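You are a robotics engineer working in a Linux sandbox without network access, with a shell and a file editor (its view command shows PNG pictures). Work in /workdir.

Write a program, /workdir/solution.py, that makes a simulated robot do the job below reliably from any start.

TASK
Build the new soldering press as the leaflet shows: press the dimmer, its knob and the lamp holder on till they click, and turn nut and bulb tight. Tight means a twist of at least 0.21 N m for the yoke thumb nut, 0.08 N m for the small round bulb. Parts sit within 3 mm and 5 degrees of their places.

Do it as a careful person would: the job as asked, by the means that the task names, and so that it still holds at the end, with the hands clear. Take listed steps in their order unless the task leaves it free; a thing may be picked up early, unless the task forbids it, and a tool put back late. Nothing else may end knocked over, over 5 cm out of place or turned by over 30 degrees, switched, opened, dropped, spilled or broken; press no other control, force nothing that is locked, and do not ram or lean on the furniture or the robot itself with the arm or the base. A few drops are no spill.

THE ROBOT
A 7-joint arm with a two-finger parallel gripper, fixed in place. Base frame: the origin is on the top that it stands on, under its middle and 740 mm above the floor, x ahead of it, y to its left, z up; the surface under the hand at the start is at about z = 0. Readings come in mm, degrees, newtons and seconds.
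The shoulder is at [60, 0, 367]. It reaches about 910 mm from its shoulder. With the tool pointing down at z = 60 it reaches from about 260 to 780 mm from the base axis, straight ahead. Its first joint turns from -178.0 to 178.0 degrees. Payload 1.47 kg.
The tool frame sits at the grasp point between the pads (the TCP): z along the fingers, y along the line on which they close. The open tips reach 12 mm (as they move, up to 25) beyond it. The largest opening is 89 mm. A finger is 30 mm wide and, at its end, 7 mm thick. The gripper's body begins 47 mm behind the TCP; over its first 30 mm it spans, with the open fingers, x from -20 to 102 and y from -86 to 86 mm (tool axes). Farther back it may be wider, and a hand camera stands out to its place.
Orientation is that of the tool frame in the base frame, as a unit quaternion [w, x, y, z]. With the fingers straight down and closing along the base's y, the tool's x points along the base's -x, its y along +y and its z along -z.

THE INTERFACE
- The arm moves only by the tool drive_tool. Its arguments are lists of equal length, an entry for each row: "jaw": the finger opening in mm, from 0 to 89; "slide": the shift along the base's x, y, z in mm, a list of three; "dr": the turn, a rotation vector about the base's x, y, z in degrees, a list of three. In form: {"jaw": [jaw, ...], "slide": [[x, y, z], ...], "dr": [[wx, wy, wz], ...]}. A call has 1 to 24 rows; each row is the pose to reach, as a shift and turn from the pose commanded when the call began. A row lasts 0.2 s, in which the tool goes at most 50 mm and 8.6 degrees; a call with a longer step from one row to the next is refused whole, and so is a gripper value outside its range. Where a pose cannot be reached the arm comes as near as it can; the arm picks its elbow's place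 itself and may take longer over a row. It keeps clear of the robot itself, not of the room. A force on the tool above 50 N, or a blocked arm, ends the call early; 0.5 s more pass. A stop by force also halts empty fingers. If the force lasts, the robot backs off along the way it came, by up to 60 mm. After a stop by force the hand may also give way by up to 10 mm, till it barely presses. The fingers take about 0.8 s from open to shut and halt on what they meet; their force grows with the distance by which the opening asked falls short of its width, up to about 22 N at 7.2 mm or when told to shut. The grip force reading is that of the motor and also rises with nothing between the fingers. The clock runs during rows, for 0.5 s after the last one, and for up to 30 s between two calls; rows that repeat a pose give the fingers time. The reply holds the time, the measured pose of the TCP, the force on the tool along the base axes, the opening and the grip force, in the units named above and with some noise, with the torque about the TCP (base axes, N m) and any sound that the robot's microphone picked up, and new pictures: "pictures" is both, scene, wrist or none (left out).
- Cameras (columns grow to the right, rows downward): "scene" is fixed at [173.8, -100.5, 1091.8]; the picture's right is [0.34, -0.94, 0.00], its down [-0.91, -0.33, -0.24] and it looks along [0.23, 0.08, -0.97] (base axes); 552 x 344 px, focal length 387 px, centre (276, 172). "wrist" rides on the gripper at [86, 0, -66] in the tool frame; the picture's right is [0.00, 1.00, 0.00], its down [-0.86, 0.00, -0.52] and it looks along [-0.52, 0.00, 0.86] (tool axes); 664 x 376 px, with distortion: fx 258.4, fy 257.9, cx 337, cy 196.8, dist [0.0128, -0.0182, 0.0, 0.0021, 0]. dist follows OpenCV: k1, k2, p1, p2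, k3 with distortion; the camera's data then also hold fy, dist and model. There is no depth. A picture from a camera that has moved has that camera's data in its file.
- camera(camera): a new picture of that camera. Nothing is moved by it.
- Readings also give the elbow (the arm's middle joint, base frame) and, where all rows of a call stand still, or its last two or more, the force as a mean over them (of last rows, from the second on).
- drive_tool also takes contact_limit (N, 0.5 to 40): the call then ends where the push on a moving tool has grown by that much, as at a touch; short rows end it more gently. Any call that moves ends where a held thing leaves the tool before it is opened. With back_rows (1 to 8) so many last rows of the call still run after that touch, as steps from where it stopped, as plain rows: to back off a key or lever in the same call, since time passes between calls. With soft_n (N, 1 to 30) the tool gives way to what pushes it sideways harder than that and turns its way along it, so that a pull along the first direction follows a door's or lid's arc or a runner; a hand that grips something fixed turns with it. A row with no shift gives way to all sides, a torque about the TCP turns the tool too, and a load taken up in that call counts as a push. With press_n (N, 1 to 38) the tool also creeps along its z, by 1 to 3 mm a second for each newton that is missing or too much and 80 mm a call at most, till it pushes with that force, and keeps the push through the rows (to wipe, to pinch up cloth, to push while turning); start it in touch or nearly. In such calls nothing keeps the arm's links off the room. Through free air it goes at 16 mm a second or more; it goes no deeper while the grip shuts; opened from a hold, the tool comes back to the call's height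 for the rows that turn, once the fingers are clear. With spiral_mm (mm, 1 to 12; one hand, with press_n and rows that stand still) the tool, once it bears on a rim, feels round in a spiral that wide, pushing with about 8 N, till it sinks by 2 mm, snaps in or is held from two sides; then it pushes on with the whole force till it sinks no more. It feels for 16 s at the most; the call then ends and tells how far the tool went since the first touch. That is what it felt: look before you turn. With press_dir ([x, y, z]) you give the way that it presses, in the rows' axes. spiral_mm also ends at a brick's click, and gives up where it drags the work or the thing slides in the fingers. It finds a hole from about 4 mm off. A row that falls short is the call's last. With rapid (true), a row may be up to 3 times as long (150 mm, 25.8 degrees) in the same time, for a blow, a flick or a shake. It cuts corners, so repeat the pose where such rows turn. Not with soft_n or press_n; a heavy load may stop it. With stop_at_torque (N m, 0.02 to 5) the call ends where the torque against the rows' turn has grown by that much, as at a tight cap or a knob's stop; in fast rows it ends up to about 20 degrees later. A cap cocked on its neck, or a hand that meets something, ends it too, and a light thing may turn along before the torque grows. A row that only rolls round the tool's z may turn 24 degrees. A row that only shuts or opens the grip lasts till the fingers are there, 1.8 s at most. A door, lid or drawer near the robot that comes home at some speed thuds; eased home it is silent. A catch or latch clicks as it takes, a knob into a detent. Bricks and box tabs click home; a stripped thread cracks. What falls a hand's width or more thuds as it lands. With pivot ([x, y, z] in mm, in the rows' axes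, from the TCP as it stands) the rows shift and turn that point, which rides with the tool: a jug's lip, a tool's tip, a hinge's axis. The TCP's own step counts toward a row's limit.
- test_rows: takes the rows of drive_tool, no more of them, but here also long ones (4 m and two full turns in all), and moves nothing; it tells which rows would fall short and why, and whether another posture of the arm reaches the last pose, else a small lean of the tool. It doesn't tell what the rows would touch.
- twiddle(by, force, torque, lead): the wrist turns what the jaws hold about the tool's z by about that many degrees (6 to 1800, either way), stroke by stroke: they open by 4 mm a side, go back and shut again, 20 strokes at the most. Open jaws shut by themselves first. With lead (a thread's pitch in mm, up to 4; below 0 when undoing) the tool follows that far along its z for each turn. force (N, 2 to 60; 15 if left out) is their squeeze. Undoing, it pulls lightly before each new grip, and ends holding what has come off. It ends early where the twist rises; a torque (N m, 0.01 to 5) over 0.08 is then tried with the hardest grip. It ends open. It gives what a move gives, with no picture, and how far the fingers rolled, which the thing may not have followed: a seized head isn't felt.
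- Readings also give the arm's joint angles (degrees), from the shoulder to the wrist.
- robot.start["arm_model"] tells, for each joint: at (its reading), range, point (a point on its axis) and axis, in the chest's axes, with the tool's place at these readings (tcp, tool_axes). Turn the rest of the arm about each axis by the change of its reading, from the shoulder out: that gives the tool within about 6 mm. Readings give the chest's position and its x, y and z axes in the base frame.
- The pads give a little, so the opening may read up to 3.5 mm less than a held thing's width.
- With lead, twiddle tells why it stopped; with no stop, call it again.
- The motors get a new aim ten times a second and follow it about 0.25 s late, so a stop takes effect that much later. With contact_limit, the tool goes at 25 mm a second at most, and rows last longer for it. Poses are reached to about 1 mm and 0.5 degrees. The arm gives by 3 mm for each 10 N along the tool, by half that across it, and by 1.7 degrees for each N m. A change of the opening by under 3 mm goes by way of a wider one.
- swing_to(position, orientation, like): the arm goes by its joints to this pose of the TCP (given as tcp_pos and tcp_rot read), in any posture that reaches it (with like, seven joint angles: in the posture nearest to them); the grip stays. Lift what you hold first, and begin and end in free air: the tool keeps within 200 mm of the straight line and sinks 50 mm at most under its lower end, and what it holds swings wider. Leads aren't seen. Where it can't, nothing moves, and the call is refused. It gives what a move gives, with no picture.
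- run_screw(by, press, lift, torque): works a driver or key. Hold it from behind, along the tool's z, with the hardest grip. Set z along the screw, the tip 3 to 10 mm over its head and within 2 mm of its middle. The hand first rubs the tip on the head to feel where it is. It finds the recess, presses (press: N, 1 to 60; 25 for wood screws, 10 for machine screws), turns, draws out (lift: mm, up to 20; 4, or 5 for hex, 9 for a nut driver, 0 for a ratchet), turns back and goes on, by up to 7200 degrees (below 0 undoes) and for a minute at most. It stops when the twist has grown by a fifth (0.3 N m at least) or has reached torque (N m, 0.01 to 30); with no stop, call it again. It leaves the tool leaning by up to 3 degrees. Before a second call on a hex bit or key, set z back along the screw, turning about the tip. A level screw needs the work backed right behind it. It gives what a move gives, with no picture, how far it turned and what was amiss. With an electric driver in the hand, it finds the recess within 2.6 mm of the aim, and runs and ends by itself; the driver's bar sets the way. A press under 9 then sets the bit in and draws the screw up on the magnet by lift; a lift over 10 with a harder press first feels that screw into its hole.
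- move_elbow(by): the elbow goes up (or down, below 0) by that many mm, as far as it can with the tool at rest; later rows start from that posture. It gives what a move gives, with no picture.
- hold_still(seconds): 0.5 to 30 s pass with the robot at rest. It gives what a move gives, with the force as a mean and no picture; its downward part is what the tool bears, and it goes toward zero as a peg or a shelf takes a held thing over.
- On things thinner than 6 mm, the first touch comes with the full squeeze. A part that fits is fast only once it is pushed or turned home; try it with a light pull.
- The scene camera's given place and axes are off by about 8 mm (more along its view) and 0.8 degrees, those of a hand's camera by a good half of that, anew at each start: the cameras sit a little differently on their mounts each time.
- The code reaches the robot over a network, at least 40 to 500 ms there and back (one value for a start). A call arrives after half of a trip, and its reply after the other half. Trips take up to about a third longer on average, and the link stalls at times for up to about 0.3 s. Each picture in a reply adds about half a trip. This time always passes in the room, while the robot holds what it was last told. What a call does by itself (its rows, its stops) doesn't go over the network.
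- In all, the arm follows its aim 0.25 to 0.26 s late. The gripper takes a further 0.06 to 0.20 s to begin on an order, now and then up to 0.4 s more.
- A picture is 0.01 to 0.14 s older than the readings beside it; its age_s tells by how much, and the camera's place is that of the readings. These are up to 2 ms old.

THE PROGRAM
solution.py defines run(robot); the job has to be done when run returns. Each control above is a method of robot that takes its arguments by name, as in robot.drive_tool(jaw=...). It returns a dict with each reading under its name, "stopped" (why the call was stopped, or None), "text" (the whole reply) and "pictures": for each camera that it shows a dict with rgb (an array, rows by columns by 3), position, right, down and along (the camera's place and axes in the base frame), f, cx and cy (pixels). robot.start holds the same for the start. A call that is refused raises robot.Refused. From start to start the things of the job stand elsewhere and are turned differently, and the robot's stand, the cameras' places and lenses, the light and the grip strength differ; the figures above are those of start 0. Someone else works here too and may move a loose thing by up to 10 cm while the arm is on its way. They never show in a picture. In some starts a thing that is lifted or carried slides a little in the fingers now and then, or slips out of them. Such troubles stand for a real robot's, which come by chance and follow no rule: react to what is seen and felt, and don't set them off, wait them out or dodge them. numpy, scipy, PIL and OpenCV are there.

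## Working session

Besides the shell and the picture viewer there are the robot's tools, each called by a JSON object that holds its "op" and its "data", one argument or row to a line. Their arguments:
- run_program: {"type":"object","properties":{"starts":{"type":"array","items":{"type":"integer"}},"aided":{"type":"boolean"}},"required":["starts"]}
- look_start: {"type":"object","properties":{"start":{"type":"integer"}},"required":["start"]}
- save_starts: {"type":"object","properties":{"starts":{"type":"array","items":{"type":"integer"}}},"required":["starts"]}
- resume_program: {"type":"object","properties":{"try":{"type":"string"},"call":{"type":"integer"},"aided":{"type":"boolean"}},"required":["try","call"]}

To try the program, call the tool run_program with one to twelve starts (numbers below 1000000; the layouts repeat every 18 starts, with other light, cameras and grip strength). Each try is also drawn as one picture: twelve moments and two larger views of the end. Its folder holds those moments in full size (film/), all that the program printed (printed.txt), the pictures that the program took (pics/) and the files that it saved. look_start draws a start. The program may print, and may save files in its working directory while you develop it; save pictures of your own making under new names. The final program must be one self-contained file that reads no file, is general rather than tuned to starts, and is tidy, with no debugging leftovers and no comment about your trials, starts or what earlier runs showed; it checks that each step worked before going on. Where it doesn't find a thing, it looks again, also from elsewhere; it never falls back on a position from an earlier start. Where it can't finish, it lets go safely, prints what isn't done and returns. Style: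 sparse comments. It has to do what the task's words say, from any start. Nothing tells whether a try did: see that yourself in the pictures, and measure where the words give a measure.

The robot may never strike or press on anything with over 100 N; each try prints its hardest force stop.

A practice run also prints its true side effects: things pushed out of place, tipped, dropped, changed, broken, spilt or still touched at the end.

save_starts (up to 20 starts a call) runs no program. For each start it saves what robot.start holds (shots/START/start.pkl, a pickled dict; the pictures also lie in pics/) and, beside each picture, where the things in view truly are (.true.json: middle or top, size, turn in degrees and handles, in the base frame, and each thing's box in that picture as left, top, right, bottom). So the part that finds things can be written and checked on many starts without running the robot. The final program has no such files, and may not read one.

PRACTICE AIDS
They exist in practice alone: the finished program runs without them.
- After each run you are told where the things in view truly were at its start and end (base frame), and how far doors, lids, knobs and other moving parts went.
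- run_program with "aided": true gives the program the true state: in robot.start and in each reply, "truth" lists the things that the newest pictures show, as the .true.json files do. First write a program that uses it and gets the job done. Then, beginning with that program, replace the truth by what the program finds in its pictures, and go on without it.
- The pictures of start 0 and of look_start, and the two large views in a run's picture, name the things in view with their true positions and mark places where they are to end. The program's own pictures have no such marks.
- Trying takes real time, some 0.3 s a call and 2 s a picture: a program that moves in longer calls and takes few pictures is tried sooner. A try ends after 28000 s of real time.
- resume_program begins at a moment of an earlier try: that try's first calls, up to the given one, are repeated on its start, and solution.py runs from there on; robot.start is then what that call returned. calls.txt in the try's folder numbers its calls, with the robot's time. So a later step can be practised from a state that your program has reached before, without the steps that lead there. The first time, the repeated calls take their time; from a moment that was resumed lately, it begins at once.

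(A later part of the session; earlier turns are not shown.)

```bash
cd /workdir && cat src/50_arm.py src/60_grasp.py
```

```text
# ---------------------------------------------------------------- moving

class Trouble(Exception):
    pass


class Dropped(Trouble):
    pass


class Cramped(Trouble):
    pass


class Declined(Trouble):
    pass


def tool_pose(reading):
    w, x, y, z = reading['tcp_rot']
    T = shift(reading['tcp_pos'])
    T[:3, :3] = Rotation.from_quat([x, y, z, w]).as_matrix()
    return T


def room_for(T, q, blocks, hand):
    return np.minimum(clearance(placed(T, hand), blocks), clearance(arm_balls(q), blocks))


def spaced(path, step, angle=8.0):
    """Rows along a dense path, none longer than the given step."""
    rows, last = [], path[0]
    for T, after in zip(path[1:], path[2:] + [None]):
        if after is None or np.any(np.array(gap(last, after)) > (step, angle)):
            rows += line(last, T, step, angle)
            last = T
    return rows


class Arm:
    def __init__(self, robot):
        self.robot = robot
        self.reading = robot.start
        self.jaw = 89.0
        self.snaps = self.pops = 0  # snap joints heard to take and to come off
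        self.resume()

    @property
    def tool(self):
        return tool_pose(self.reading)

    @property
    def joints(self):
        return np.array(self.reading['joint angles'])

    @property
    def opening(self):
        return self.reading['opening']

    @property
    def force(self):
        return np.array(self.reading.get('mean force') or self.reading['ft_force'])

    def resume(self):
        """Takes the measured pose for the commanded one; later readings refine that."""
        self.aim, self.readings = shift(-self.give()) @ self.tool, 1

    def give(self):
        """How far the present force pushes the tool from its commanded place."""
        force, z = self.force, self.tool[:3, 2]
        return 0.15 * (force + z * (force @ z)) * (np.linalg.norm(force) > 3)

    def call(self, name, **arguments):
        try:
            reply = getattr(self.robot, name)(**arguments)
        except self.robot.Refused as refusal:
            raise Declined(f'{name} was refused: {refusal}')
        heard = reply.get('heard') or ''
        self.snaps += heard.count('snap')
        self.pops += heard.count('pop')
        if 'tcp_pos' in reply:
            self.reading = reply
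        return reply

    def rows(self, poses, jaw=None, **options):
        """Runs through the poses; tells whether the last one was reached without a stop."""
        self.jaw = self.jaw if jaw is None else float(np.clip(jaw, 0, 89))
        poses = list(poses)
        while poses:
            some, poses = poses[:24], poses[24:]
            self.call('drive_tool', jaw=[self.jaw] * len(some),
                      slide=[(T[:3, 3] - self.aim[:3, 3]).tolist() for T in some],
                      dr=[rotvec(T @ inv(self.aim)).tolist() for T in some], **options)
            stop = self.reading['stopped']
            if stop and 'line' in stop:
                path = sum((line(a, b, 0.1, 0.2) for a, b in zip([self.aim] + some, some)), [self.aim])
                self.aim = min(path, key=lambda T: sum(gap(T, self.tool)))
            elif stop and 'measured' in stop:
                self.aim = self.tool
            elif stop or 'press_n' in options or 'soft_n' in options:
                self.resume()
            else:
                self.aim = some[-1]
            if stop:
                return False
        if not options and np.linalg.norm(self.force) < 2.5 and gap(self.aim, self.tool)[0] < 8:
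            self.readings = min(self.readings + 1, 4)
            self.aim = blend(self.aim, self.tool, 1 / self.readings)
        return True

    def straight(self, goal, step=30.0, **options):
        return self.rows(line(self.aim, goal, step, 8), **options)

    def raise_by(self, height, **options):
        return self.straight(shift(height * Z) @ self.aim, **options)

    def touch(self, goal, limit, step=5.0):
        """Goes straight to the goal unless something is met; tells whether it got there."""
        return self.rows(line(self.aim, goal, step, 2), contact_limit=limit)

    def settle(self, goal, tolerance, point=(0, 0, 0)):
        """Nudges the tool till this point of it is over its goal. The arm lands differently at each height."""
        for rise in (0, 0.5, -0.5, 1, 0.25, 1.4, -0.25, 0.75, -0.8, 1.2, 0):
            miss = apply(goal, point) - apply(self.tool, point)
            if np.hypot(*miss[:2]) < tolerance and abs(miss[2]) < 1.8:
                break
            if not self.rows([shift(miss * (0.5, 0.5, 1) + rise * Z) @ self.aim], contact_limit=5):
                break

    def set_jaw(self, jaw):
        self.rows([self.aim], jaw)

    def swing(self, T, q):
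        x, y, z, w = Rotation.from_matrix(T[:3, :3]).as_quat()
        self.call('swing_to', position=T[:3, 3].tolist(), orientation=[w, x, y, z], like=q.tolist())
        self.resume()
        return not self.reading['stopped']

    def route(self, goal, q_goal, blocks, hand):
        """Up, across by the joints and down again, as low as is clear of the blocks."""
        start, q_start = self.aim, self.joints
        spare = room_for([start, goal], [q_start, q_goal], blocks, hand) - 2.5
        lowest = min(start[2, 3], goal[2, 3])

        def legs(T, q, height):
            rise = max(0, height - T[2, 3])
            inward = unit((SHOULDER - T[:3, 3]) * [1, 1, 0])
            ways = [(-T[:3, 2], 0), (2 * Z + inward, 0), (2 * Z - inward, 0), (Z, 20), (Z + inward, 0), (Z, 40)]
            for way, lean in [(Z, 0)] + ways * int(rise > 0):
                leaning = about(T[:3, 3], turn(np.cross(Z, inward), lean)) @ T
                leg = [T] + line(T, shift(unit(way) * rise / max(unit(way)[2], 0.5)) @ leaning, 12)
                q_leg, room = solve(leg, q)
                if room.min() > min(room[0], 0) - 1.5:
                    yield leg, q_leg, room_for(leg, q_leg, blocks, hand)

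        def wanted(path, ends, most):
            run = np.cumsum([0] + [np.dot(gap(a, b), (1, 2)) for a, b in zip(path, path[1:])])
            ways = np.array([run, run[-1] - run])
            return np.minimum(ends[:, None] + 0.08 * np.maximum(ways - 80, 0), most).min(0)

        for (least, most), rise in product(((11, 18), (3, 9)), (0, 40, 80, 120, 160, 200, 250, 300, 360, 430)):
            ends = np.minimum(spare, least)
            ups = [leg for leg in legs(start, q_start, lowest + rise) if leg[2].min() > ends[0]]
            downs = [leg for leg in legs(goal, q_goal, lowest + rise) if leg[2].min() > ends[1]]
            for (up, q_up, room_up), (down, q_down, room_down) in product(ups[:2], downs[:2]):
                n = int(np.abs(q_down[-1] - q_up[-1]).max() / 1.5 + gap(up[-1], down[-1])[0] / 25) + 2
                q_mid = np.linspace(q_up[-1], q_down[-1], n)
                across = [up[-1]] + list(chain(q_mid[1:-1])[2]) + [down[-1]]
                room = np.concatenate([room_up, room_for(across, q_mid, blocks, hand), room_down[::-1]])
                if np.all(room >= wanted(up + across + down[::-1], ends, most)):
                    return up, across, q_mid, down[::-1]
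        raise Trouble('no clear way')

    def travel(self, goal, q_goal, blocks, hand):
        for _ in range(3):
            up, across, q_mid, down = self.route(goal, q_goal, blocks, hand)
            if np.abs(q_mid[-1] - q_mid[0]).max() < 22:
                done = self.rows(spaced(up, 35) + spaced(across, 40) + spaced(down, 35))
            else:
                done = gap(up[0], up[-1])[0] < 1 or self.rows(spaced(up, 35))
                halts = swings(across)
                for first, last in zip([0] + halts, halts):
                    try:
                        done = done and self.swing(across[last], q_mid[last])
                    except Declined:
                        done = self.rows(spaced([self.aim] + across[first + 1:last + 1], 40))
                done = done and self.rows(spaced([self.aim] + down, 35))
            if not done:
                raise Trouble(f'stopped on the way: {self.reading["stopped"]}')
            distance, angle = gap(self.tool, goal)
            if distance < 5 and angle < 2:
                return
            self.resume()
        raise Trouble('the arm falls short')


def swings(path):
    """Where to halt along a path by the joints, so that each piece is nearly straight and does not sag."""
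    p = np.array(path)[:, :3, 3]
    bulge = np.linalg.norm(p - np.linspace(p[0], p[-1], len(p)), axis=1).max()
    if len(p) < 5 or (bulge < 120 and p[:, 2].min() > min(p[0, 2], p[-1, 2]) - 30):
        return [len(p) - 1]
    half = len(p) // 2
    return swings(path[:half + 1]) + [half + k for k in swings(path[half:])]
# ---------------------------------------------------------------- choosing grasps

PAD, SLACK, BACK, HOVER = 34.0, 11.0, 45.0, 14.0


def open_and_shut(width):
    """The hand's spheres round a part of this width; all but the fingers' get a margin."""
    spheres = np.vstack([hand_balls(width + SLACK), hand_balls(width)])
    spheres[:, 3] += np.interp(spheres[:, 2], (-60, -10), (4, 0))
    return np.unique(spheres, axis=0)


class Grasps:
    """Tool poses in the part's frame, with the widths that they close on and how poorly they hold."""

    def __init__(self, poses, widths, costs):
        self.poses, self.widths, self.costs = np.array(poses), np.array(widths), np.array(costs)

    @classmethod
    def on(cls, part, tight):
        """Tight grasps also take the part by its ends, anywhere along it, or with the edges of the pads."""
        found, grips = [], part.grips
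        weight = np.average(part.shape.balls[:, :3], 0, part.shape.balls[:, 3] ** 3)
        if tight and part.slender:
            grips = grips + [(X, part.shape.flanks[0, 3] * 2, (0, 0, 48), (0, 0, 42))]
        elif tight and part.shape.size[2] < 45 and part.turns != 1:
            grips = grips + [(Z, part.shape.size[2], part.shape.middle, (5, 5, 0))]
        for axis, width, centre, half in grips:
            up = Y if axis is Z else Z
            across, tip, half = np.cross(up, axis), tip_reach(width), np.array(half, float)
            face = centre + np.array(list(product(np.linspace(-1, 1, 11), repeat=2))) @ [across, up] * half
            along = np.eye(3)[half.argmax()] * half.max()
            anchors = centre + np.outer((-0.55, 0, 0.55) if half.max() > 21 else [0], along)
            hand = hand_balls(width + SLACK)
            hand = np.vstack([hand - (0, 0, back, 0) for back in (0, 15, 30)])
            for pitch, side in product(range(180, -180, -20 if tight else -10), (1, -1) if part.turns == 1 else [1]):
                z = np.sin(np.radians(pitch)) * across - np.cos(np.radians(pitch)) * up
                x = np.cross(side * axis, z)
                for anchor, bite, aside in product(anchors, (-6, -2, 1, 4, 8, 13, 19), (-12, -7, 0, 7, 12) if tight else [0]):
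                    G = frame(x, side * axis, z, anchor + x * aside - z * (tip - bite))
                    p = apply(inv(G), face)
                    p = p[(np.abs(p[:, 0]) < 15) & (p[:, 2] < tip) & (p[:, 2] > tip - PAD)]
                    if len(p) > 10 and tip - p[:, 2].min() > (3 if tight or width < 15 else 6):
                        lever = np.linalg.norm(np.cross(apply(G, p.mean(0)) - weight, Z))
                        cost = (8 / (np.linalg.norm(p[:, ::2].std(0)) + 2) + max(0, 13 - tip + p[:, 2].min()) / 4
                                + abs(p[:, 0].mean()) / 8 + lever / 25)
                        if clearance(placed(G, hand), part.shape.blocks)[0] > 2.5:
                            found.append((G, width, cost))
        return cls(*zip(*found))


def strain(T, hand, blocks, rise):
    """What speaks against these tool poses, for a part that comes or goes straight up and a hand that
    comes or goes along its fingers."""
    cost = (np.degrees(np.arccos(np.clip(-T[:, 2, 2], -1, 1))) / 40) ** 2 + 4 * np.abs(T[:, 2, 1])
    live = np.flatnonzero((T[:, 2, 2] < 0.05) & (np.abs(T[:, 2, 1]) < 0.55))
    least = np.full(len(T), 60.0)
    stations = [(0, 0), (rise, 0), (0, BACK), (0, 15)] + [(up, 0) for up in np.arange(18, rise - 5, 18)]
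    for up, back in stations:
        P = shift(up * Z) @ T[live] @ shift(-back * Z)
        least[live] = np.minimum(least[live], clearance(placed(P, hand), blocks))
        live = live[least[live] > 1.2]
    seed, spare = None, np.full(len(T), 99.0)
    for up, back in stations[:3]:
        if len(live):
            q, room = solve(shift(up * Z) @ T[live] @ shift(-back * Z), seed, 12 if seed is None else 7)
            spare[live] = np.minimum(spare[live], room)
            fine = (room > 2) & (clearance(arm_balls(q), blocks) > 10)
            live, seed = live[fine], q[fine]
    total = np.full(len(T), np.inf)
    if len(live):
        cost[live] += 2 * (solve(shift((rise + 70) * Z) @ T[live], seed, 8)[1] < 0)
    total[live] = (cost + 2.5 * np.exp(-least / 4) + 1.5 * np.exp(-spare / 10))[live]
    return total


def rate(poses, grasps, blocks, rise, wanted=True):
    """The strain for each pose of the part with each grasp."""
    costs = np.full((len(poses), len(grasps.poses)), np.inf)
    for width in np.unique(grasps.widths):
        some = np.flatnonzero((grasps.widths == width) & wanted)
        T = (np.array(poses)[:, None] @ grasps.poses[some]).reshape(-1, 4, 4)
        costs[:, some] = strain(T, open_and_shut(width), blocks, rise).reshape(len(poses), -1)
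    return costs


def ways_round(part, T):
    """The poses that look the same as this one; a round part that lies is taken from its sides only."""
    poses = T @ part.spins
    return poses if part.turns else poses[np.abs(poses[:, 2, 0]) < 0.55]


Hold = namedtuple('Hold', 'pose grasp width')


class Planner(Watcher):
    """Chooses how to take a part, and whether to set it down on the way for another grasp."""

    def __init__(self, robot):
        super().__init__(robot)
        self.grasps = {}
        self.tried = []

    def grasps_on(self, part, tight=False):
        if (part.shape, tight) not in self.grasps:
            self.grasps[part.shape, tight] = Grasps.on(part, tight)
        return self.grasps[part.shape, tight]

    def lift(self, part):
        """How far the part has to go straight up to come free."""
        return max(20, self.sunk(part, part.pose) + 10)

    def rate_seat(self, step, grasps, wanted=True, margin=0.0):
        """For each grasp the least strain at the seat, and the part's pose when it is let go."""
        part, seat = self.parts[step.part], self.seat(step)
        blocks = moved(np.eye(4), self.obstacles(part), margin)
        best, where = np.full(len(grasps.poses), np.inf), np.zeros((len(grasps.poses), 4, 4))
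        entry = seat @ shift(step.rims[0] * Z)
        eyes = ((shift(HOVER * Z) @ entry @ part.spins)[:, None] @ grasps.poses @ CAMERA)[..., :3, 3]
        blind = hidden(eyes.reshape(-1, 3), entry[:3, 3] + Z, moved(np.eye(4), self.base.blocks[-2:-1], 5))
        blind = 1.5 * blind.reshape(eyes.shape[:2])
        for drop in (0, 15, 30, 50, 75, 110) if step.slides else [0]:
            poses = seat @ shift(drop * Z) @ part.spins
            costs = rate(poses, grasps, blocks, step.rims[0] - drop + HOVER, wanted & (best > drop / 8 + 1.5))
            costs += drop / 8 + blind
            better = costs.min(0) < best
            best[better], where[better] = costs.min(0)[better], poses[costs.argmin(0)[better]]
        return best, where

    def free_spot(self, part):
        grid = np.array([(x, y, 0) for x in range(-300, 301, 15) for y in range(-300, 216, 15)], float)
        spots, seam = apply(self.base.pose, grid), np.abs(grid[:, 1] + 110) < 30
        probes = np.column_stack([spots + 12 * Z, np.full(len(spots), max(60, part.shape.size.max() / 2))])[:, None]
        tall = probes + (0, 0, 90, 30)
        blocks = self.zones + self.screens(part)
        room = np.minimum(clearance(probes, blocks), 25) + 0.5 * np.minimum(clearance(tall, blocks), 25)
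        far = np.abs(np.linalg.norm(spots - SHOULDER * (1, 1, 0), axis=1) - 400)
        return spots[(room - 0.15 * far - 10 * seam).argmax()]

    def plan_drag(self, part):
        """A pose with a corner of the shut fingertips just over the part, and a clear way toward the robot."""
        body, blocks, hand = placed(part.pose, part.shape.balls)[0], self.obstacles(part), open_and_shut(0)
        x, y, _ = part.middle - SHOULDER
        bearing = np.degrees(np.arctan2(y, x))
        top = shift(*part.middle[:2], (body[:, 2] + body[:, 3]).max())
        T = np.array([top @ turn(Z, bearing + yaw) @ turn(Y, 180 - slant) @ turn(Z, roll)
                      for yaw, slant, roll in product(range(-75, 76, 3), range(34, 67, 4), range(5, 360, 10))])
        T = T[np.abs(T[:, 2, :3]).min(1) > 0.38]
        corners = np.column_stack([-np.sign(T[:, 2, :2]) * (15, 7), np.full(len(T), tip_reach(0))])
        T[:, :3, 3] -= np.einsum('nij,nj->ni', T[:, :3, :3], corners)
        T = T[clearance(placed(T, hand), blocks) > 0]

        def room(poses):
            q, spare = solve(poses)
            return np.minimum(room_for(poses, q, blocks, hand), 2 * spare)

        T = T[np.argsort(-room(T))[:80]] if len(T) else T
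        above = shift(5 * Z) @ T
        for aside in sorted(range(-80, 81, 8), key=abs) if len(T) else []:
            way = -110 * compass(bearing + aside)
            moves = np.array([shift(share * way) for share in np.linspace(0, 1, 7)])
            if clearance(placed(shift(3 * Z) @ moves[1:], body), blocks).min() > 0:
                stations = [move @ T for move in moves] + [move @ above @ shift(-BACK * Z) for move in moves[::6]]
                least = np.min([room(poses) for poses in stations], 0)
                if least.max() > 3:
                    return Hold(part.pose, inv(part.pose) @ above[least.argmax()], 0), way
        raise Trouble(f'the {part.name} is out of reach')

    def stages(self, part, grasps, wanted=True):
        """Ways to set the part down on free bench: the poses that look alike, and their strains."""
        spot, blocks, found = shift(self.free_spot(part)), self.obstacles(part), []
        for rest in part.rests[part.slender:3 if part.turns else 2]:
            for yaw in part.yaws(rest, 45):
                poses = ways_round(part, spot @ turn(Z, yaw) @ rest)
                found.append((poses, rate(poses, grasps, blocks, 20, wanted) + 3 + 3 * (rest[2, 2] < 0.99)))
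        return found

    def staleness(self, T):
        """A cost for tool poses like those that were tried before, since a part is taken again after a failure."""
        weights = np.array([2, 2, 2, 1 / 12])
        return sum(2 * np.exp(-(((T - old) * weights) ** 2).sum((-2, -1))) for old in self.tried)

    def plan_tight(self, part):
        grasps, poses = self.grasps_on(part, tight=True), ways_round(part, part.pose)
        costs = rate(poses, grasps, self.obstacles(part), self.lift(part)) + grasps.costs
        costs += self.staleness(poses[:, None] @ grasps.poses)
        k, g = np.unravel_index(costs.argmin(), costs.shape)
        note('drag tight', part.name, costs[k, g], grasps.poses[g][:3, 3], grasps.poses[g][:3, 2], grasps.widths[g])
        if np.isfinite(costs[k, g]):
            self.tried.append(poses[k] @ grasps.poses[g])
            return Hold(poses[k], grasps.poses[g], grasps.widths[g])

    def plan(self, step):
        """How to take the part, and where to set it down first if that grasp does not do for its seat."""
        part = self.parts[step.part]
        grasps, poses = self.grasps_on(part), ways_round(part, part.pose)
        slant = np.degrees(np.arccos(np.clip(-grasps.poses[:, 2, 2], -1, 1)))
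        for most in (15, 65, 181):
            taking = rate(poses, grasps, self.obstacles(part), self.lift(part), slant < most) + grasps.costs
            taking += self.staleness(poses[:, None] @ grasps.poses)
            ahead = self.rate_seat(step, grasps, np.isfinite(taking.min(0)))[0]
            if (taking + ahead).min() < 4 + most / 16:
                break
        stage = [None] * len(ahead)
        if (taking + ahead).min() > 11:
            ahead, stages = self.rate_seat(step, grasps)[0], self.stages(part, grasps)
            for _ in range(2):
                rest_costs = [(costs + grasps.costs + ahead).min() for _, costs in stages]
                for (places, costs), onward in zip(stages, rest_costs):
                    for g in np.flatnonzero(costs.min(0) + onward < ahead):
                        ahead[g], stage[g] = costs[:, g].min() + onward, places[costs[:, g].argmin()]
        k, g = np.unravel_index((taking + ahead).argmin(), taking.shape)
        if not np.isfinite(taking[k, g] + ahead[g]):
            raise Cramped(f'no grasp fits the {part.name}')
        note('plan', part.name, 'slant %.0f hold %.1f take %.1f ahead %.1f' % (slant[g], grasps.costs[g], taking[k, g] - grasps.costs[g], ahead[g]), 'stage' if stage[g] is not None else '', grasps.poses[g][:3, 3])
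        self.tried.append(poses[k] @ grasps.poses[g])
        return Hold(poses[k], grasps.poses[g], grasps.widths[g]), stage[g]
```

```bash
cd /workdir && cat src/65_handle.py src/68_mount.py
```

```text
# ---------------------------------------------------------------- taking and letting go

def centred(H, grasp):
    """The part's pose in the tool's frame, once the fingers have pushed it to their middle."""
    at = apply(H @ grasp, 15 * Z)
    return shift(0, -at[1], 0) @ about(at, swing_onto(H[:3, :3] @ grasp[:3, 1], Y)) @ H


class Handler(Planner):
    def reach(self, part, views, hold):
        """Brings the open fingers round the part, after a last look at it."""
        T, grasp, self.width = hold
        self.set_jaw(hold.width + SLACK)
        self.go(T @ grasp @ shift(-BACK * Z))
        view = self.snap()
        near, both = (self.judge(part, T, some, (2, 2, 1, 1, 1, 3), FINE[1:]) for some in ([view], views + [view]))
        note('before', part.name, 'score %.2f support %.2f n %d' % (near.score, near.support, near.count), gap(near.pose, T), gap(both.pose, T))
        if near.score < 0.7 * part.least and near.count > 35:
            raise Trouble(f'the {part.name} is no longer there')
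        part.pose = T = part.levelled(both.pose) if T[2, 2] > 0.995 else both.pose
        self.straight(T @ grasp @ shift(-(BACK - 5) * Z))
        if not self.touch(T @ grasp, 6):
            self.back_off()
            raise Trouble(f'the fingers met something at the {part.name}')
        self.settle(T @ grasp, 0.6)

    def shut(self, part):
        self.set_jaw(0)
        note('closed', self.opening, self.width, self.reading['grasp_force'], self.force)
        if not self.width - 5 < self.opening < self.width + 2.5:
            self.width = max(self.width, self.opening)
            self.let_go()
            raise Trouble(f'the {part.name} is not between the fingers')

    def take(self, part, views, hold):
        self.reach(part, views, hold)
        self.shut(part)
        lift = self.lift(part)
        self.held, self.grasp = part, inv(centred(inv(self.tool) @ part.pose, hold.grasp))
        self.check_grasp(self.snap(), slides=False)
        top = self.aim[2, 3] + lift
        for _ in range(3):
            if self.touch(shift((top - self.aim[2, 3]) * Z) @ self.aim, 12):
                return
        self.let_go()
        raise Trouble(f'the {part.name} does not come free')

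    def drag(self, part, views):
        """Draws a part toward the robot, with a corner of the fingertips in its bore."""
        hold, way = self.plan_drag(part)
        self.reach(part, views, hold)
        self.set_jaw(0)
        if not self.touch(shift(-14 * Z) @ self.aim, 2, 1.3):
            note('drag', way, self.tool[:3, 3] - (part.pose @ hold.grasp)[:3, 3], self.force)
            self.rows(line(self.aim, shift(way) @ self.aim, 5, 2), press_n=3, press_dir=[0, 0, -1])
            note('dragged', self.tool[:3, 3] - (part.pose @ hold.grasp)[:3, 3], self.force)
            part.pose = shift(way) @ part.pose
        self.raise_by(8)
        self.back_off()

    def bring_out(self, part, views):
        """Gets a part that no ordinary grasp fits onto free bench."""
        hold = self.plan_tight(part)
        if hold:
            self.take(part, views, hold)
            self.put_aside()
        elif not part.turns and abs(part.pose[2, 2]) > 0.99 and not self.sunk(part, part.pose):
            self.drag(part, views)
        else:
            raise Trouble(f'no grasp fits the {part.name}')

    def check_grasp(self, view, slides=True):
        """Fits the held part to a picture, also for the case that it has slid down or turned between the pads."""
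        part, tool = self.held, view.tool
        start, pad, y = tool @ inv(self.grasp), apply(tool, 15 * Z), tool[:3, 1]
        down = unit(y * y[2] - Z)

        def fitted(falls, angles, play):
            fits = [fit(part.shape, shift(fall * down) @ about(pad, turn(y, angle)) @ start, [view],
                        (0.25, 0.15, play[0], 0.1, play[1], 0.2), self.screens(part),
                        frame(np.cross(y, down), y, down), pad, FINE) for fall, angle in product(falls, angles)]
            for found in fits:
                found.score = found.support / part.shape.cover - np.dot(gap(found.pose, start), (0.006, 0.006))
            return max(fits, key=lambda found: found.score)

        best = steady = fitted([0], [0], (0.25, 0.25))
        if slides:
            fallen = fitted((0, 3, 6, 9, 13), [0], (1.5, 0.3))
            turned = fitted((0, 3, 6, 9, 13), (-12, -6, 0, 6, 12), (1.5, 1.5))
            best = max((steady, fallen), key=lambda found: found.score)
            note('in hand', part.name, 'n %d' % steady.count, *[x for f in (steady, fallen, turned) for d in [inv(tool) @ f.pose @ inv(start) @ tool] for x in ('%.2f' % f.score, apply(d, 15 * Z) - 15 * Z, rotvec(d)[1])], 'TURNED' * int(turned.score > max(1.2 * best.score + 0.04, 0.3)))
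            if turned.score > max(1.2 * best.score + 0.04, 0.3):
                best = turned
        note('held', part.name, '%.2f' % best.score, apply(inv(tool) @ best.pose @ inv(start) @ tool, 15 * Z) - 15 * Z)
        self.grasp = inv(best.pose) @ tool
        part.put(best.pose)

    def back_off(self):
        self.straight(self.aim @ shift(-BACK * Z), 10)

    def let_go(self):
        if self.held:
            self.held.put(self.tool @ inv(self.grasp))
        self.held = None
        self.set_jaw(self.width + SLACK)
        self.back_off()

    def set_down(self, place):
        self.go(shift(20 * Z) @ place @ self.grasp)
        self.check_grasp(self.snap())
        self.straight(shift(10 * Z) @ place @ self.grasp)
        self.touch(shift(-6 * Z) @ place @ self.grasp, 3, 1.5)
        self.let_go()

    def put_aside(self):
        """Sets the held part down on free bench, as it is held if none of its steady poses can be reached."""
        part = self.held
        stages = self.stages(part, Grasps([self.grasp], [self.width], [0]))
        poses, costs = min(stages, key=lambda stage: stage[1].min())
        if np.isfinite(costs.min()):
            return self.set_down(poses[costs.argmin()])
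        T = self.tool.copy()
        T[:3, 3] = self.free_spot(part)
        lowest = placed(T, self.hand())[0]
        self.go(shift((20 - (lowest[:, 2] - lowest[:, 3]).min()) * Z) @ T)
        self.touch(shift(-30 * Z) @ self.aim, 3, 1.5)
        self.let_go()
# ---------------------------------------------------------------- mounting

def stairs(top, bottom, rims):
    """Heights on the way down, close together where something may be met."""
    heights = []
    while top > bottom or not heights:
        top = max(bottom, top - (1.3 if any(-3 < top - rim < 7.5 for rim in rims) else 3.5))
        heights.append(top)
    return heights


class Guess:
    """Where a hole may be, given the spots at which it was not. The fingers centre a part along their closing line."""
    GRID = np.stack(np.meshgrid(*[np.linspace(-10, 10, 57)] * 2), -1)

    def __init__(self, closing, play):
        self.odds = (1 + ((self.GRID ** 2).sum(-1) + (self.GRID @ closing) ** 2) / 8) ** -2.2
        self.play = play

    def next_after(self, missed):
        self.odds *= 1 - 0.9 * np.exp(-np.linalg.norm(self.GRID - np.divide(missed, self.play), axis=-1) ** 4)
        return self.play * self.GRID.reshape(-1, 2)[cv2.GaussianBlur(self.odds, (0, 0), 2).argmax()]


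class Fitter(Handler):
    def over_seat(self, step):
        return (inv(self.seat(step)) @ self.tool @ inv(self.grasp))[:3, 3]

    def check_foot(self):
        """Only its foot shows how a rod has turned between the pads. It mirrors the plate, so it is viewed
        against its socket, whose own edges lie elsewhere in each picture."""
        rod, camera, above = self.held, self.tool @ CAMERA, self.aim
        sight = unit(rod.pose[:3, 3] - camera[:3, 3])
        if sight[2] > -0.85 or angle_between(sight, camera[:3, 2]) > 33:
            return
        angles, trust = np.arange(-6, 6, 0.05), 0
        for bearing in range(0, 360, 72):
            self.straight(shift(sight * (-28, -28, 0) + 6 * compass(bearing) + 28 * Z) @ above)
            view, pad, y = self.snap(), apply(self.tool, 15 * Z), self.tool[:3, 1]
            points, across, _ = view.visible(rod.shape, rod.pose)
            foot = apply(inv(rod.pose), points)[:, 2] < 0.1
            if foot.sum() < 3:
                return
            where, strength, slope = view.edges_near(points[foot], across[foot], 16)
            rates = np.radians((slope * np.cross(y, points[foot] - pad)).sum(1))
            trust += np.array([pulls(where, strength, rates * angle, 0.8)[1].mean() for angle in angles])
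            note('view', ''.join(' .23456789#'[int(pulls(where, strength, rates * x, 0.8)[1].mean() * 10)] for x in angles[::4]))
        first = np.argmax((trust[:-1] > 0.7 * trust.max()) & (np.diff(trust) < 0))
        note('foot', ''.join(' .23456789#'[int(x * 2)] for x in trust[::4]), angles[first], trust[first])
        if trust[first] > 0.7:
            self.grasp = inv(about(pad, turn(y, angles[first])) @ rod.pose) @ self.tool

    def hover(self, step, tapped):
        """Brings the held part over its seat and lines it up; gives the heights between which to let it go."""
        part, parent = self.held, self.things[step.parent]
        for _ in range(4):
            for margin in (0, -2):
                cost, where = self.rate_seat(step, Grasps([self.grasp], [self.width], [0]), margin=margin)
                if np.isfinite(cost[0]):
                    break
            else:
                raise Trouble(f'the {part.name} cannot be seated with this grasp')
            spin = inv(self.seat(step)) @ where[0]
            drop, spin[2, 3] = spin[2, 3], step.rims[0]
            planned = self.seat(step) @ spin @ self.grasp
            self.go(shift(HOVER * Z) @ planned)
            view = self.snap()
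            if not self.refit(self.base, [view]):
                self.find_again(self.base)
                continue
            if tapped:
                self.check_foot()
            else:
                self.check_grasp(view)
            if parent is not self.base:
                self.refit(parent, [view])
            goal = self.seat(step) @ spin @ self.grasp
            if np.all(np.array(gap(goal, planned)) < (4, 3)):
                goal = shift(6 * Z) @ goal
                self.rows(line(self.aim, goal, 5, 2) + [goal], contact_limit=8)
                self.settle(goal, 0.45, inv(self.grasp)[:3, 3])
                return drop + step.release
        raise Trouble(f'the {part.name} could not be lined up')

    def lower(self, step, goal, enough, tries):
        """Feels the held part down to a height over its seat. On a rim it tries spot after spot; if all fail, it
        gives that rim's height."""
        axes = self.seat(step)[:3, :3]
        inside = max(step.rims[-1] - 8, step.rims[-1] / 2)
        level, wanted, blocked, guess = np.inf, np.zeros(2), 0, None
        for _ in range(tries):
            top = self.over_seat(step)[2]
            heights = stairs(top, goal or -5, step.rims + [0])
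            arrived = self.rows([shift((h - top) * axes[:, 2]) @ self.aim for h in heights],
                                contact_limit=7 if top < inside else 3.5)
            *spot, height = self.over_seat(step)
            note('  at', np.array(spot + [height]), 'F', self.force, '' if arrived else 'touch')
            if arrived or height < enough:
                return None
            if height < level - 3:
                blocked, guess = 0, Guess((self.tool[:3, 1] @ axes)[:2], step.play)
            level, blocked = height, blocked + 1
            if height < inside and blocked > 3:
                return None
            if height < inside or (blocked == 1 and min(abs(height - rim) for rim in step.rims) > 4):
                self.rows([shift(self.tool[:3, 3] - self.aim[:3, 3] + Z) @ self.aim])
                wanted = np.array(spot)
                continue
            last, wanted = wanted, guess.next_after(spot)
            lifted = shift(3 * axes[:, 2]) @ self.aim
            self.rows([lifted, lifted, shift(axes[:, :2] @ (wanted - (last + spot) / 2)) @ lifted])
        return level

    def insert(self, step):
        """Each tap on its socket turns a rod a little, so it gets few at a time; they tell how far down it reaches."""
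        rod, tapped = step.part.endswith('rod'), False
        for tries in (3, 3, 4, 4, 5, 6, 8, 12, 30) if rod else (16, 45, 70):
            level = self.lower(step, *self.hover(step, tapped), tries)
            if level is None:
                return
            tapped = rod and level > step.rims[0] - 6
            if tapped:
                self.grasp = shift(0, 0, level + 0.6 - step.rims[0]) @ self.grasp
            self.raise_by(step.rims[0] + HOVER - self.over_seat(step)[2], step=5)
        raise Trouble(f'the {step.part} does not go in')

    def press(self, snaps):
        """Pushes down, harder bit by bit, till a snap is heard."""
        for force in (3, 5, 7, 9, 12):
            if self.snaps > snaps:
                break
            eased = shift(0.15 * self.force * (1, 1, 0)) @ self.aim
            self.rows([eased] * 7, press_n=force, press_dir=[0, 0, -1])
            note('press', force, self.force, 'snaps', self.snaps, 'pops', self.pops)

    def press_knob(self):
        """Presses with the shut fingertips: a grip on the knob would lever the dimmer off."""
        knob = self.parts['knob']
        grasp = frame(Y, X, -Z, (knob.shape.bounds[1, 2] + tip_reach(0)) * Z)
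        poses = self.seat(STEPS['knob']) @ knob.spins
        costs = rate(poses, Grasps([grasp], [0], [0]), self.obstacles(knob), 10)[:, 0]
        if not np.isfinite(costs.min()):
            raise Trouble('the knob is out of reach')
        T = poses[np.argmin(costs + [gap(pose @ grasp, self.tool)[1] / 90 for pose in poses])] @ grasp
        snaps = self.snaps
        self.set_jaw(0)
        self.go(shift(25 * Z) @ T)
        self.straight(shift(8 * Z) @ T)
        if not self.touch(shift(-4 * Z) @ T, 2, 1.3):
            note('tips at', self.tool[:3, 3] - T[:3, 3], self.force)
            self.press(snaps)
        self.back_off()
        self.set_jaw(40)

    def press_again(self, part):
        if part.name == 'knob':
            return self.press_knob()
        grasps, poses = self.grasps_on(part), ways_round(part, part.pose)
        riders = [b for rider in self.parts.values() if rider.parent is part for b in rider.blocks]
        for margin in (6, 3, 0):
            blocks = self.obstacles(part) + moved(np.eye(4), riders, margin)
            costs = rate(shift(-2 * Z) @ poses, grasps, blocks, 4) + grasps.costs
            if np.isfinite(costs.min()):
                break
        else:
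            raise Trouble(f'no grasp fits the {part.name}')
        k, g = np.unravel_index(costs.argmin(), costs.shape)
        note('press again', part.name, 'margin', margin, 'slant %.0f' % angle_between(grasps.poses[g][:3, 2], -Z))
        self.reach(part, [], Hold(poses[k], grasps.poses[g], grasps.widths[g]))
        snaps = self.snaps
        self.shut(part)
        self.press(snaps)
        self.let_go()

    def secure(self):
        """Presses the mounted snap-on parts, the nearest first, until all have clicked and none has come off."""
        parts = [self.parts[name] for name, step in STEPS.items() if step.click and self.parts[name].parent]
        parts = sorted(parts, key=lambda part: gap((part.parent if part.parent in parts else part).pose, self.tool)[0])
        for part in parts * 3:
            if self.snaps - self.pops < len(parts):
                self.press_again(part)
        if self.snaps - self.pops < len(parts):
            raise Trouble('a snap-on part does not click')
```

```bash
cd /workdir && cat src/30_parts.py; cat dev/show.sh; cat runs/038_start112/printed.txt | tail -20
```

```text
# ---------------------------------------------------------------- the kit

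YELLOW, STEEL, ALLOY, BRASS = (210, 170, 90), (100, 98, 95), (190, 188, 180), (165, 132, 50)
BRICK, RED, ORANGE, BROWN = (159, 84, 59), (188, 58, 50), (225, 143, 40), (85, 58, 48)
CREAM, WHITE, GREEN, PINE = (225, 214, 193), (226, 219, 206), (85, 154, 97), (215, 165, 107)
BLUED = (50, 54, 68)
PLATE = 20.4


class Thing:
    """Something on the bench. Its place is kept in the frame of what carries it."""

    def __init__(self, name, shape):
        self.name, self.shape = name, shape
        self.parent = self.local = None

    @property
    def pose(self):
        return self.local if self.parent is None else self.parent.pose @ self.local

    @pose.setter
    def pose(self, T):
        self.put(T, self.parent)

    def put(self, T, parent=None):
        self.parent, self.local = parent, T if parent is None else inv(parent.pose) @ T

    @property
    def middle(self):
        return apply(self.pose, self.shape.middle)

    @property
    def blocks(self):
        return [] if self.local is None else moved(self.pose, self.shape.blocks)


class Part(Thing):
    """turns: how many ways round it looks the same, 0 if it is round. lies: the tilts it can come to rest in.

    grips: closing axis, width, middle and half size of the faces that the pads may touch.
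    least: the score from which it counts as seen; thin and pale parts score more by chance.
    """

    def __init__(self, name, shape, turns, lies, grips, least=0.45):
        super().__init__(name, shape)
        self.turns, self.grips, self.least = turns, grips, least
        self.spins = np.array([turn(Z, a) for a in range(0, 360, 360 // (turns or 24))])
        self.rests = [self.resting(axis, angle) for axis, angle in [(X, 0)] + lies]
        core = max(shape.blocks, key=lambda b: b[1].prod())[0][:3, 3]
        flips = [(X, 180)] + [(Y, 180), (Z, 180), (X, 90), (X, -90)] * bool(turns)
        self.flips = [about(core, turn(axis, angle)) for axis, angle in flips]
        self.slender = int(shape.size[2] > 100)
        self.lost_at, self.ghost = None, []

    def resting(self, axis, angle):
        T = turn(axis, angle)
        heights = list(apply(T, self.shape.creases[:, :3])[:, 2]) + [T[2, 2] * z - r for r, z, _ in self.shape.domes]
        return shift(*-apply(T, self.shape.middle)[:2], -min(heights)) @ T

    def levelled(self, T):
        """The pose without the slight tilt of a fit; a round part that lies has its x level."""
        z = T[:3, 2]
        if z[2] > 0.995 and not self.slender:
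            return about(apply(T, self.shape.middle), swing_onto(z, Z)) @ T
        if not self.turns and abs(z[2]) < 0.995:
            x = unit(np.cross(Z, z))
            return frame(x, np.cross(z, x), z, T[:3, 3])
        return T

    def yaws(self, rest, step):
        upright = abs(rest[2, 2]) > 0.999
        return [0] if upright and not self.turns else np.arange(0, 360 / (self.turns if upright else 1), step)


def base_shape():
    s = Shape(3).box((-110, 110), (-75, 75), (0, PLATE), foot=False).paint(YELLOW)
    for x in (-42, 42):
        s.lathe([(16.7, PLATE), (16.7, 23.5), (10.6, 23.5), (10.6, 56)], x, 12).bore(5.7, (20, 56), x, 12, [1])
    for x, y, a, b, top in ((0, -36, 20.5, 15.5, 27.5), (-80, -34, 15.5, 27.5, 26.3)):
        corners = np.array([(-1, -1), (1, -1), (1, 1), (-1, 1)])
        s.prism(corners * (a + 3, b + 3) + (x, y), (PLATE, top)).prism(corners[::-1] * (a, b) + (x, y), (PLATE, top))
        for k in (-1, 1):
            s.blocks += [block(sorted((x + k * a, x + k * (a + 3))), (y - b - 3, y + b + 3), (20, top)),
                         block((x - a, x + a), sorted((y + k * b, y + k * (b + 3))), (20, top))]
    s.lathe([(18.6, PLATE), (18.6, 31.6)], 82.2, -35.8).bore(8.4, (20, 31.6), 82.2, -35.8, [1])
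    return s.box((-24.7, 24.7), (43.3, 70.7), (PLATE, 200)).lathe([(3.8, 200), (3.8, 230)], 0, 57)


def stand_shape():
    return Shape(3).box((-52, 52), (-130, 130), (0, 30)).lathe([(12, 30), (12, 130)], 0, 100)


def rack_shape():
    return Shape(3).box((-27, 27), (-100, 100), (0, 28)).ring(12.3, 28, 0, -70).ring(8.3, 28).ring(13.3, 28, 0, 70)


def leaflet_shape():
    s, normal = Shape(6), unit((0, -268, 145))
    corners = np.array([(-210.5, 0, 0), (210.5, 0, 0), (210.5, 145, 268), (-210.5, 145, 268)])
    for a, b in zip(corners, np.roll(corners, -1, 0)):
        s.edge(a, b, normal, normal)
    s.blocks = (moved(turn(X, 61.6), [block((-210, 210), (2, 305), (-8, -0.5))])
                + moved(shift(0, 192, 0) @ turn(X, 105), [block((-210, 210), (0, 230), (0, 40))])
                + [block((-210, 210), (8, 192), (0, 3))])
    return s


def kit():
    anvil = Shape(2).box((-19.6, 19.6), (-14.6, 14.6), (0, 30)).paint(STEEL)
    grooved = [(-20, 0), (20, 0), (20, 12), (6.5, 12), (6.5, 9.7), (-6.5, 9.7), (-6.5, 12), (-20, 12)]
    nest = Shape(2).add(Shape(2).prism(grooved, (-13, 13)), turn(X, 90))
    nest.blocks += [block(x, (-13, 13), (0, z)) for x, z in (((-20, -6.5), 12), ((6.5, 20), 12), ((-20, 20), 9.7))]
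    carriage = Shape(3).tee(58, 14, 22, -70, 34).bore(12.3, (0, 34), 0, -48).paint(PINE)
    yoke = Shape(3).tee(56, 13, 16, 60, 12).bore(4.6, (0, 12), 0, 45).paint(ALLOY)
    for k in (-1, 1):
        anvil.lathe([(2.5, 30), (2.5, 36), (1.3, 38)], 14 * k)
        nest.bore(2.8, (0, 12), 14 * k).paint(BRICK)
        carriage.bore(6.3, (0, 34), 42 * k)
        yoke.bore(4.5, (0, 12), 42 * k)
    dimmer = Shape(2).box((-15, 15), (-27, 27), (0, 20)).paint(CREAM)
    dimmer.box((-10.7, 10.7), (14.5, 24.6), (20, 27.7)).paint(GREEN).lathe([(3, 20), (3, 32)], 0, -11)
    knob = Shape(2).lathe([(11, 0), (11, 16.6), (9.4, 18)]).bore(3.2, (0, 12), ends=[0]).paint(RED)
    holder = Shape(2).lathe([(7, 0), (7, 10.4)]).paint(BRASS)
    holder.lathe([(17.5, 10.4), (17.5, 42)]).bore(13.4, (20, 42), ends=[1]).paint(BROWN)
    bulb = Shape(2).lathe([(10, 0), (12.5, 6), (12.5, 19), (14.6, 21), (16.2, 26), (17.4, 32), (19.5, 38)], rims=[1])
    bulb.dome(22.3, 51.3, 38).paint(WHITE)
    rod = Shape(3).lathe([(6, 0), (6, 180), (4, 180), (4, 193), (2, 197)])
    spacer = Shape(2).lathe([(10.4, 0), (10.4, 26)]).bore(6.5, (0, 26)).paint(WHITE)
    spring = Shape(2, 0.75).lathe([(8.6, 1.2), (8.6, 39.2)]).paint(BLUED)
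    nut = Shape(2).lathe([(8, 0), (8, 5), (14.8, 5), (14.8, 16)]).bore(4.4, (0, 16)).paint(BRASS)
    guard = Shape(2).lathe([(11.7, 0), (11.7, 21), (20, 21), (20, 32)]).bore(8.5, (0, 32)).paint(ORANGE)
    iron = Shape(3).lathe([(8, 0), (8, 94), (13, 94), (13, 155), (10.5, 194), (6.5, 194), (6.5, 204)])

    def barrel(width, low, high):
        return [(X, width, (0, 0, (low + high) / 2), (0, 0, (high - low) / 2))]

    def brick(x, y, z):
        return [(X, x, (0, 0, z / 2), (0, y / 2, z / 2)), (Y, y, (0, 0, z / 2), (x / 2, 0, z / 2))]

    def tee(stem, bar, middle, reach, z):
        return [(X, stem, (0, middle, z / 2), (0, reach, z / 2))] + [
            (Y, bar, (x, 0, z / 2), (16, 0, z / 2)) for x in (-40, 40)]

    side, over = (X, 90), (X, 180)
    parts = [Part('anvil', anvil, 2, [side, (Y, 90), (X, 152)], brick(40, 30, 30)),
             Part('nest', nest, 2, [side, (Y, 90), over], brick(40, 26, 12)),
             Part('dimmer', dimmer, 1, [(Y, 90), (Y, -90), side, (X, -90), (Y, 146), (Y, -146)], brick(30, 54, 20),
                  0.6),
             Part('knob', knob, 0, [side, over], barrel(22, 0, 16.6)),
             Part('holder', holder, 0, [side, over, (X, 45)], barrel(36, 11, 42)),
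             Part('bulb', bulb, 0, [(X, 78)], barrel(44.6, 51.3, 51.3)),
             Part('carriage', carriage, 1, [(X, -90)], tee(44, 28, -42, 27, 34), 0.6),
             Part('yoke', yoke, 1, [side], tee(32, 26, 37, 23, 12), 0.6),
             Part('nut', nut, 0, [side, over], barrel(29.8, 5, 16)),
             Part('guard', guard, 0, [(X, 69), side, over], barrel(40, 21, 32)),
             Part('iron', iron, 0, [side], barrel(26, 100, 160), 0.6)]
    for k in ('left', 'right'):
        parts += [Part(k + ' rod', rod, 0, [side, (X, 83), (X, 76), (X, 67)], barrel(12, 90, 180), 0.58),
                  Part(k + ' spacer', spacer, 0, [side], barrel(20.8, 0, 26), 0.55),
                  Part(k + ' spring', spring, 0, [side], barrel(19, 0, 40), 0.6)]
    return {part.name: part for part in parts}


STAND_PLACES = {'left rod': (-28, 25, 4), 'right rod': (28, 25, 4), 'left spring': (-28, -40, 30),
                'right spring': (28, -40, 30), 'left spacer': (-28, -100, 30), 'right spacer': (28, -100, 30),
                'iron': (0, 100, 36)}
RACK_PLACES = {'guard': (0, -70, 8), 'holder': (0, 0, 17.6), 'bulb': (0, 70, 8)}


Thread = namedtuple('Thread', 'pitch torque')


class Step:
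    """The part's seat on what carries it; the heights over it of the rims on the way, and those for letting go.

    play: how far off its hole the part may be and still go in.
    """

    def __init__(self, part, parent, seat, rims, release=(0, 2.5), play=0.7, click=False, slides=False, thread=None,
                 covers=None):
        self.part, self.parent, self.seat, self.rims, self.play = part, parent, shift(seat), rims, play
        self.release, self.click, self.slides, self.thread = np.array(release), click, slides, thread
        self.covers = covers or parent


STEPS = {step.part: step for step in [
    Step('anvil', 'base', (0, -36, PLATE), [7]),
    Step('nest', 'anvil', (0, 0, 30), [8]),
    Step('dimmer', 'base', (-80, -34, PLATE), [6], click=True),
    Step('knob', 'dimmer', (0, -11, 20), [12], (5, 7.5), click=True),
    Step('holder', 'base', (82.2, -35.8, 21.2), [10.4], click=True),
    Step('bulb', 'holder', (0, 0, 21), [21], (12, 17), 1.8, thread=Thread(3.6, 0.1)),
    Step('left rod', 'base', (-42, 12, PLATE), [35.6]),
    Step('right rod', 'base', (42, 12, PLATE), [35.6]),
    Step('left spacer', 'left rod', (0, 0, 35.6), [161.4, 144.4], slides=True),
    Step('right spacer', 'right rod', (0, 0, 35.6), [161.4, 144.4], slides=True),
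    Step('left spring', 'left rod', (0, 0, 61.6), [135.4, 118.4], slides=True),
    Step('right spring', 'right rod', (0, 0, 61.6), [135.4, 118.4], slides=True),
    Step('carriage', 'base', (0, 12, 122), [95.4, 78.4]),
    Step('yoke', 'base', (0, 12, 200), [30, 17.4], covers='carriage'),
    Step('nut', 'base', (0, 57, 212), [18], (6, 9), thread=Thread(1.25, 0.28), covers='yoke'),
    Step('guard', 'carriage', (0, -48, 13), [21]),
    Step('iron', 'guard', (0, 0, -62), [94])]}
#!/bin/bash
# show.sh RUN START [grep -v pattern]
sed -E "s/[\"']stopped in row [0-9]*: the force on the tool changed[^]]*/TOUCH/; s/'mean force: [^']*',? ?//; s/stopped in row [0-9]*: //; s/; the commanded pose is now the measured one//; s/the tool went since the first touch/went/; s/np.float64//g" runs/$(printf %03d $1)_start$2/notes.txt | grep -v "${3:-XXXX}" | cut -c1-${4:-190}
wall 1970 cpu 145 calls 802

798/1372s seated? nest score 0.68 support 0.50 n 315 [-1.2 -0.9 -0.1] tilt 0.6
The press is built.
```

```bash
cd /workdir && bash dev/show.sh 38 112 | grep -n "" | sed -n '/^[0-9]*:59[0-9]\//,/^[0-9]*:64[0-9]\//p' | head -90; sed -n 605,622p runs/038_start112/calls.txt | cut -c1-400
```

```text
262:593/878s refit base 0.70 n 237 [0.0 -0.2 -0.0] [0.0 -0.0 -0.0]
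263:593/878s in hand carriage n 223 0.81 [-0.3 -0.3 0.1] -0.0 0.82 [-0.4 -0.3 0.2] -0.0 0.82 [-0.3 -0.3 0.1] -0.1 
264:593/878s held carriage 0.82 [-0.4 -0.3 0.2]
265:600/894s   at [0.0 0.3 -0.2] F [-0.9 0.6 0.0] touch
266:606/899s seated? carriage score 1.08 support 0.70 n 439 [-0.0 0.3 0.5] tilt 1.9
267:606/899s ===== yoke
268:612/906s close yoke 2 score 1.18 support 0.79 n 390 (0.3 0.2) [1.0 -0.1]
269:612/906s plan yoke slant 0 hold 3.2 take 0.9 ahead 0.8  [0.0 37.0 29.8]
270:615/913s STOP the force on the tool passed its limit at 51 N (the readings are from after the stop); the
271:yoke: stopped on the way: the force on the tool passed its limit at 51 N (the readings are from after the stop)
272:625/925s refit base 0.66 n 1900 [1.4 -1.7 -0.2] [0.0 -0.0 -0.5]
273:625/925s seated? carriage score 1.01 support 0.62 n 598 [0.0 0.7 0.6] tilt 2.0
274:625/925s seated? bulb score 1.04 support 0.63 n 224 [-0.2 -0.1 0.4] tilt 0.5
275:625/925s seated? knob score 0.91 support 0.61 n 175 [0.5 0.8 1.1] tilt 0.5
276:625/925s seated? nest score 0.81 support 0.50 n 406 [-1.2 -0.9 -0.2] tilt 0.1
277:625/925s ===== yoke
278:634/937s found yoke 1.11 [20.8 -395.5 6.0] [10.0]
279:634/937s found yoke 0.71 [20.4 -442.4 5.5] [10.0]
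280:640/950s close yoke 2 score 1.19 support 0.81 n 403 (0.6 0.5) [1.0 -0.4]
605 899.5 s camera
606 901.9 s swing_to
607 902.7 s drive_tool
608 902.8 s camera
609 905.1 s swing_to
610 906.1 s drive_tool
611 906.2 s camera
612 909.0 s drive_tool
613 910.7 s drive_tool
614 912.8 s swing_to
615 915.1 s swing_to
616 915.9 s drive_tool
617 916.0 s camera
618 918.2 s swing_to
619 919.0 s drive_tool
620 919.1 s camera
621 920.9 s drive_tool
622 923.6 s swing_to
```

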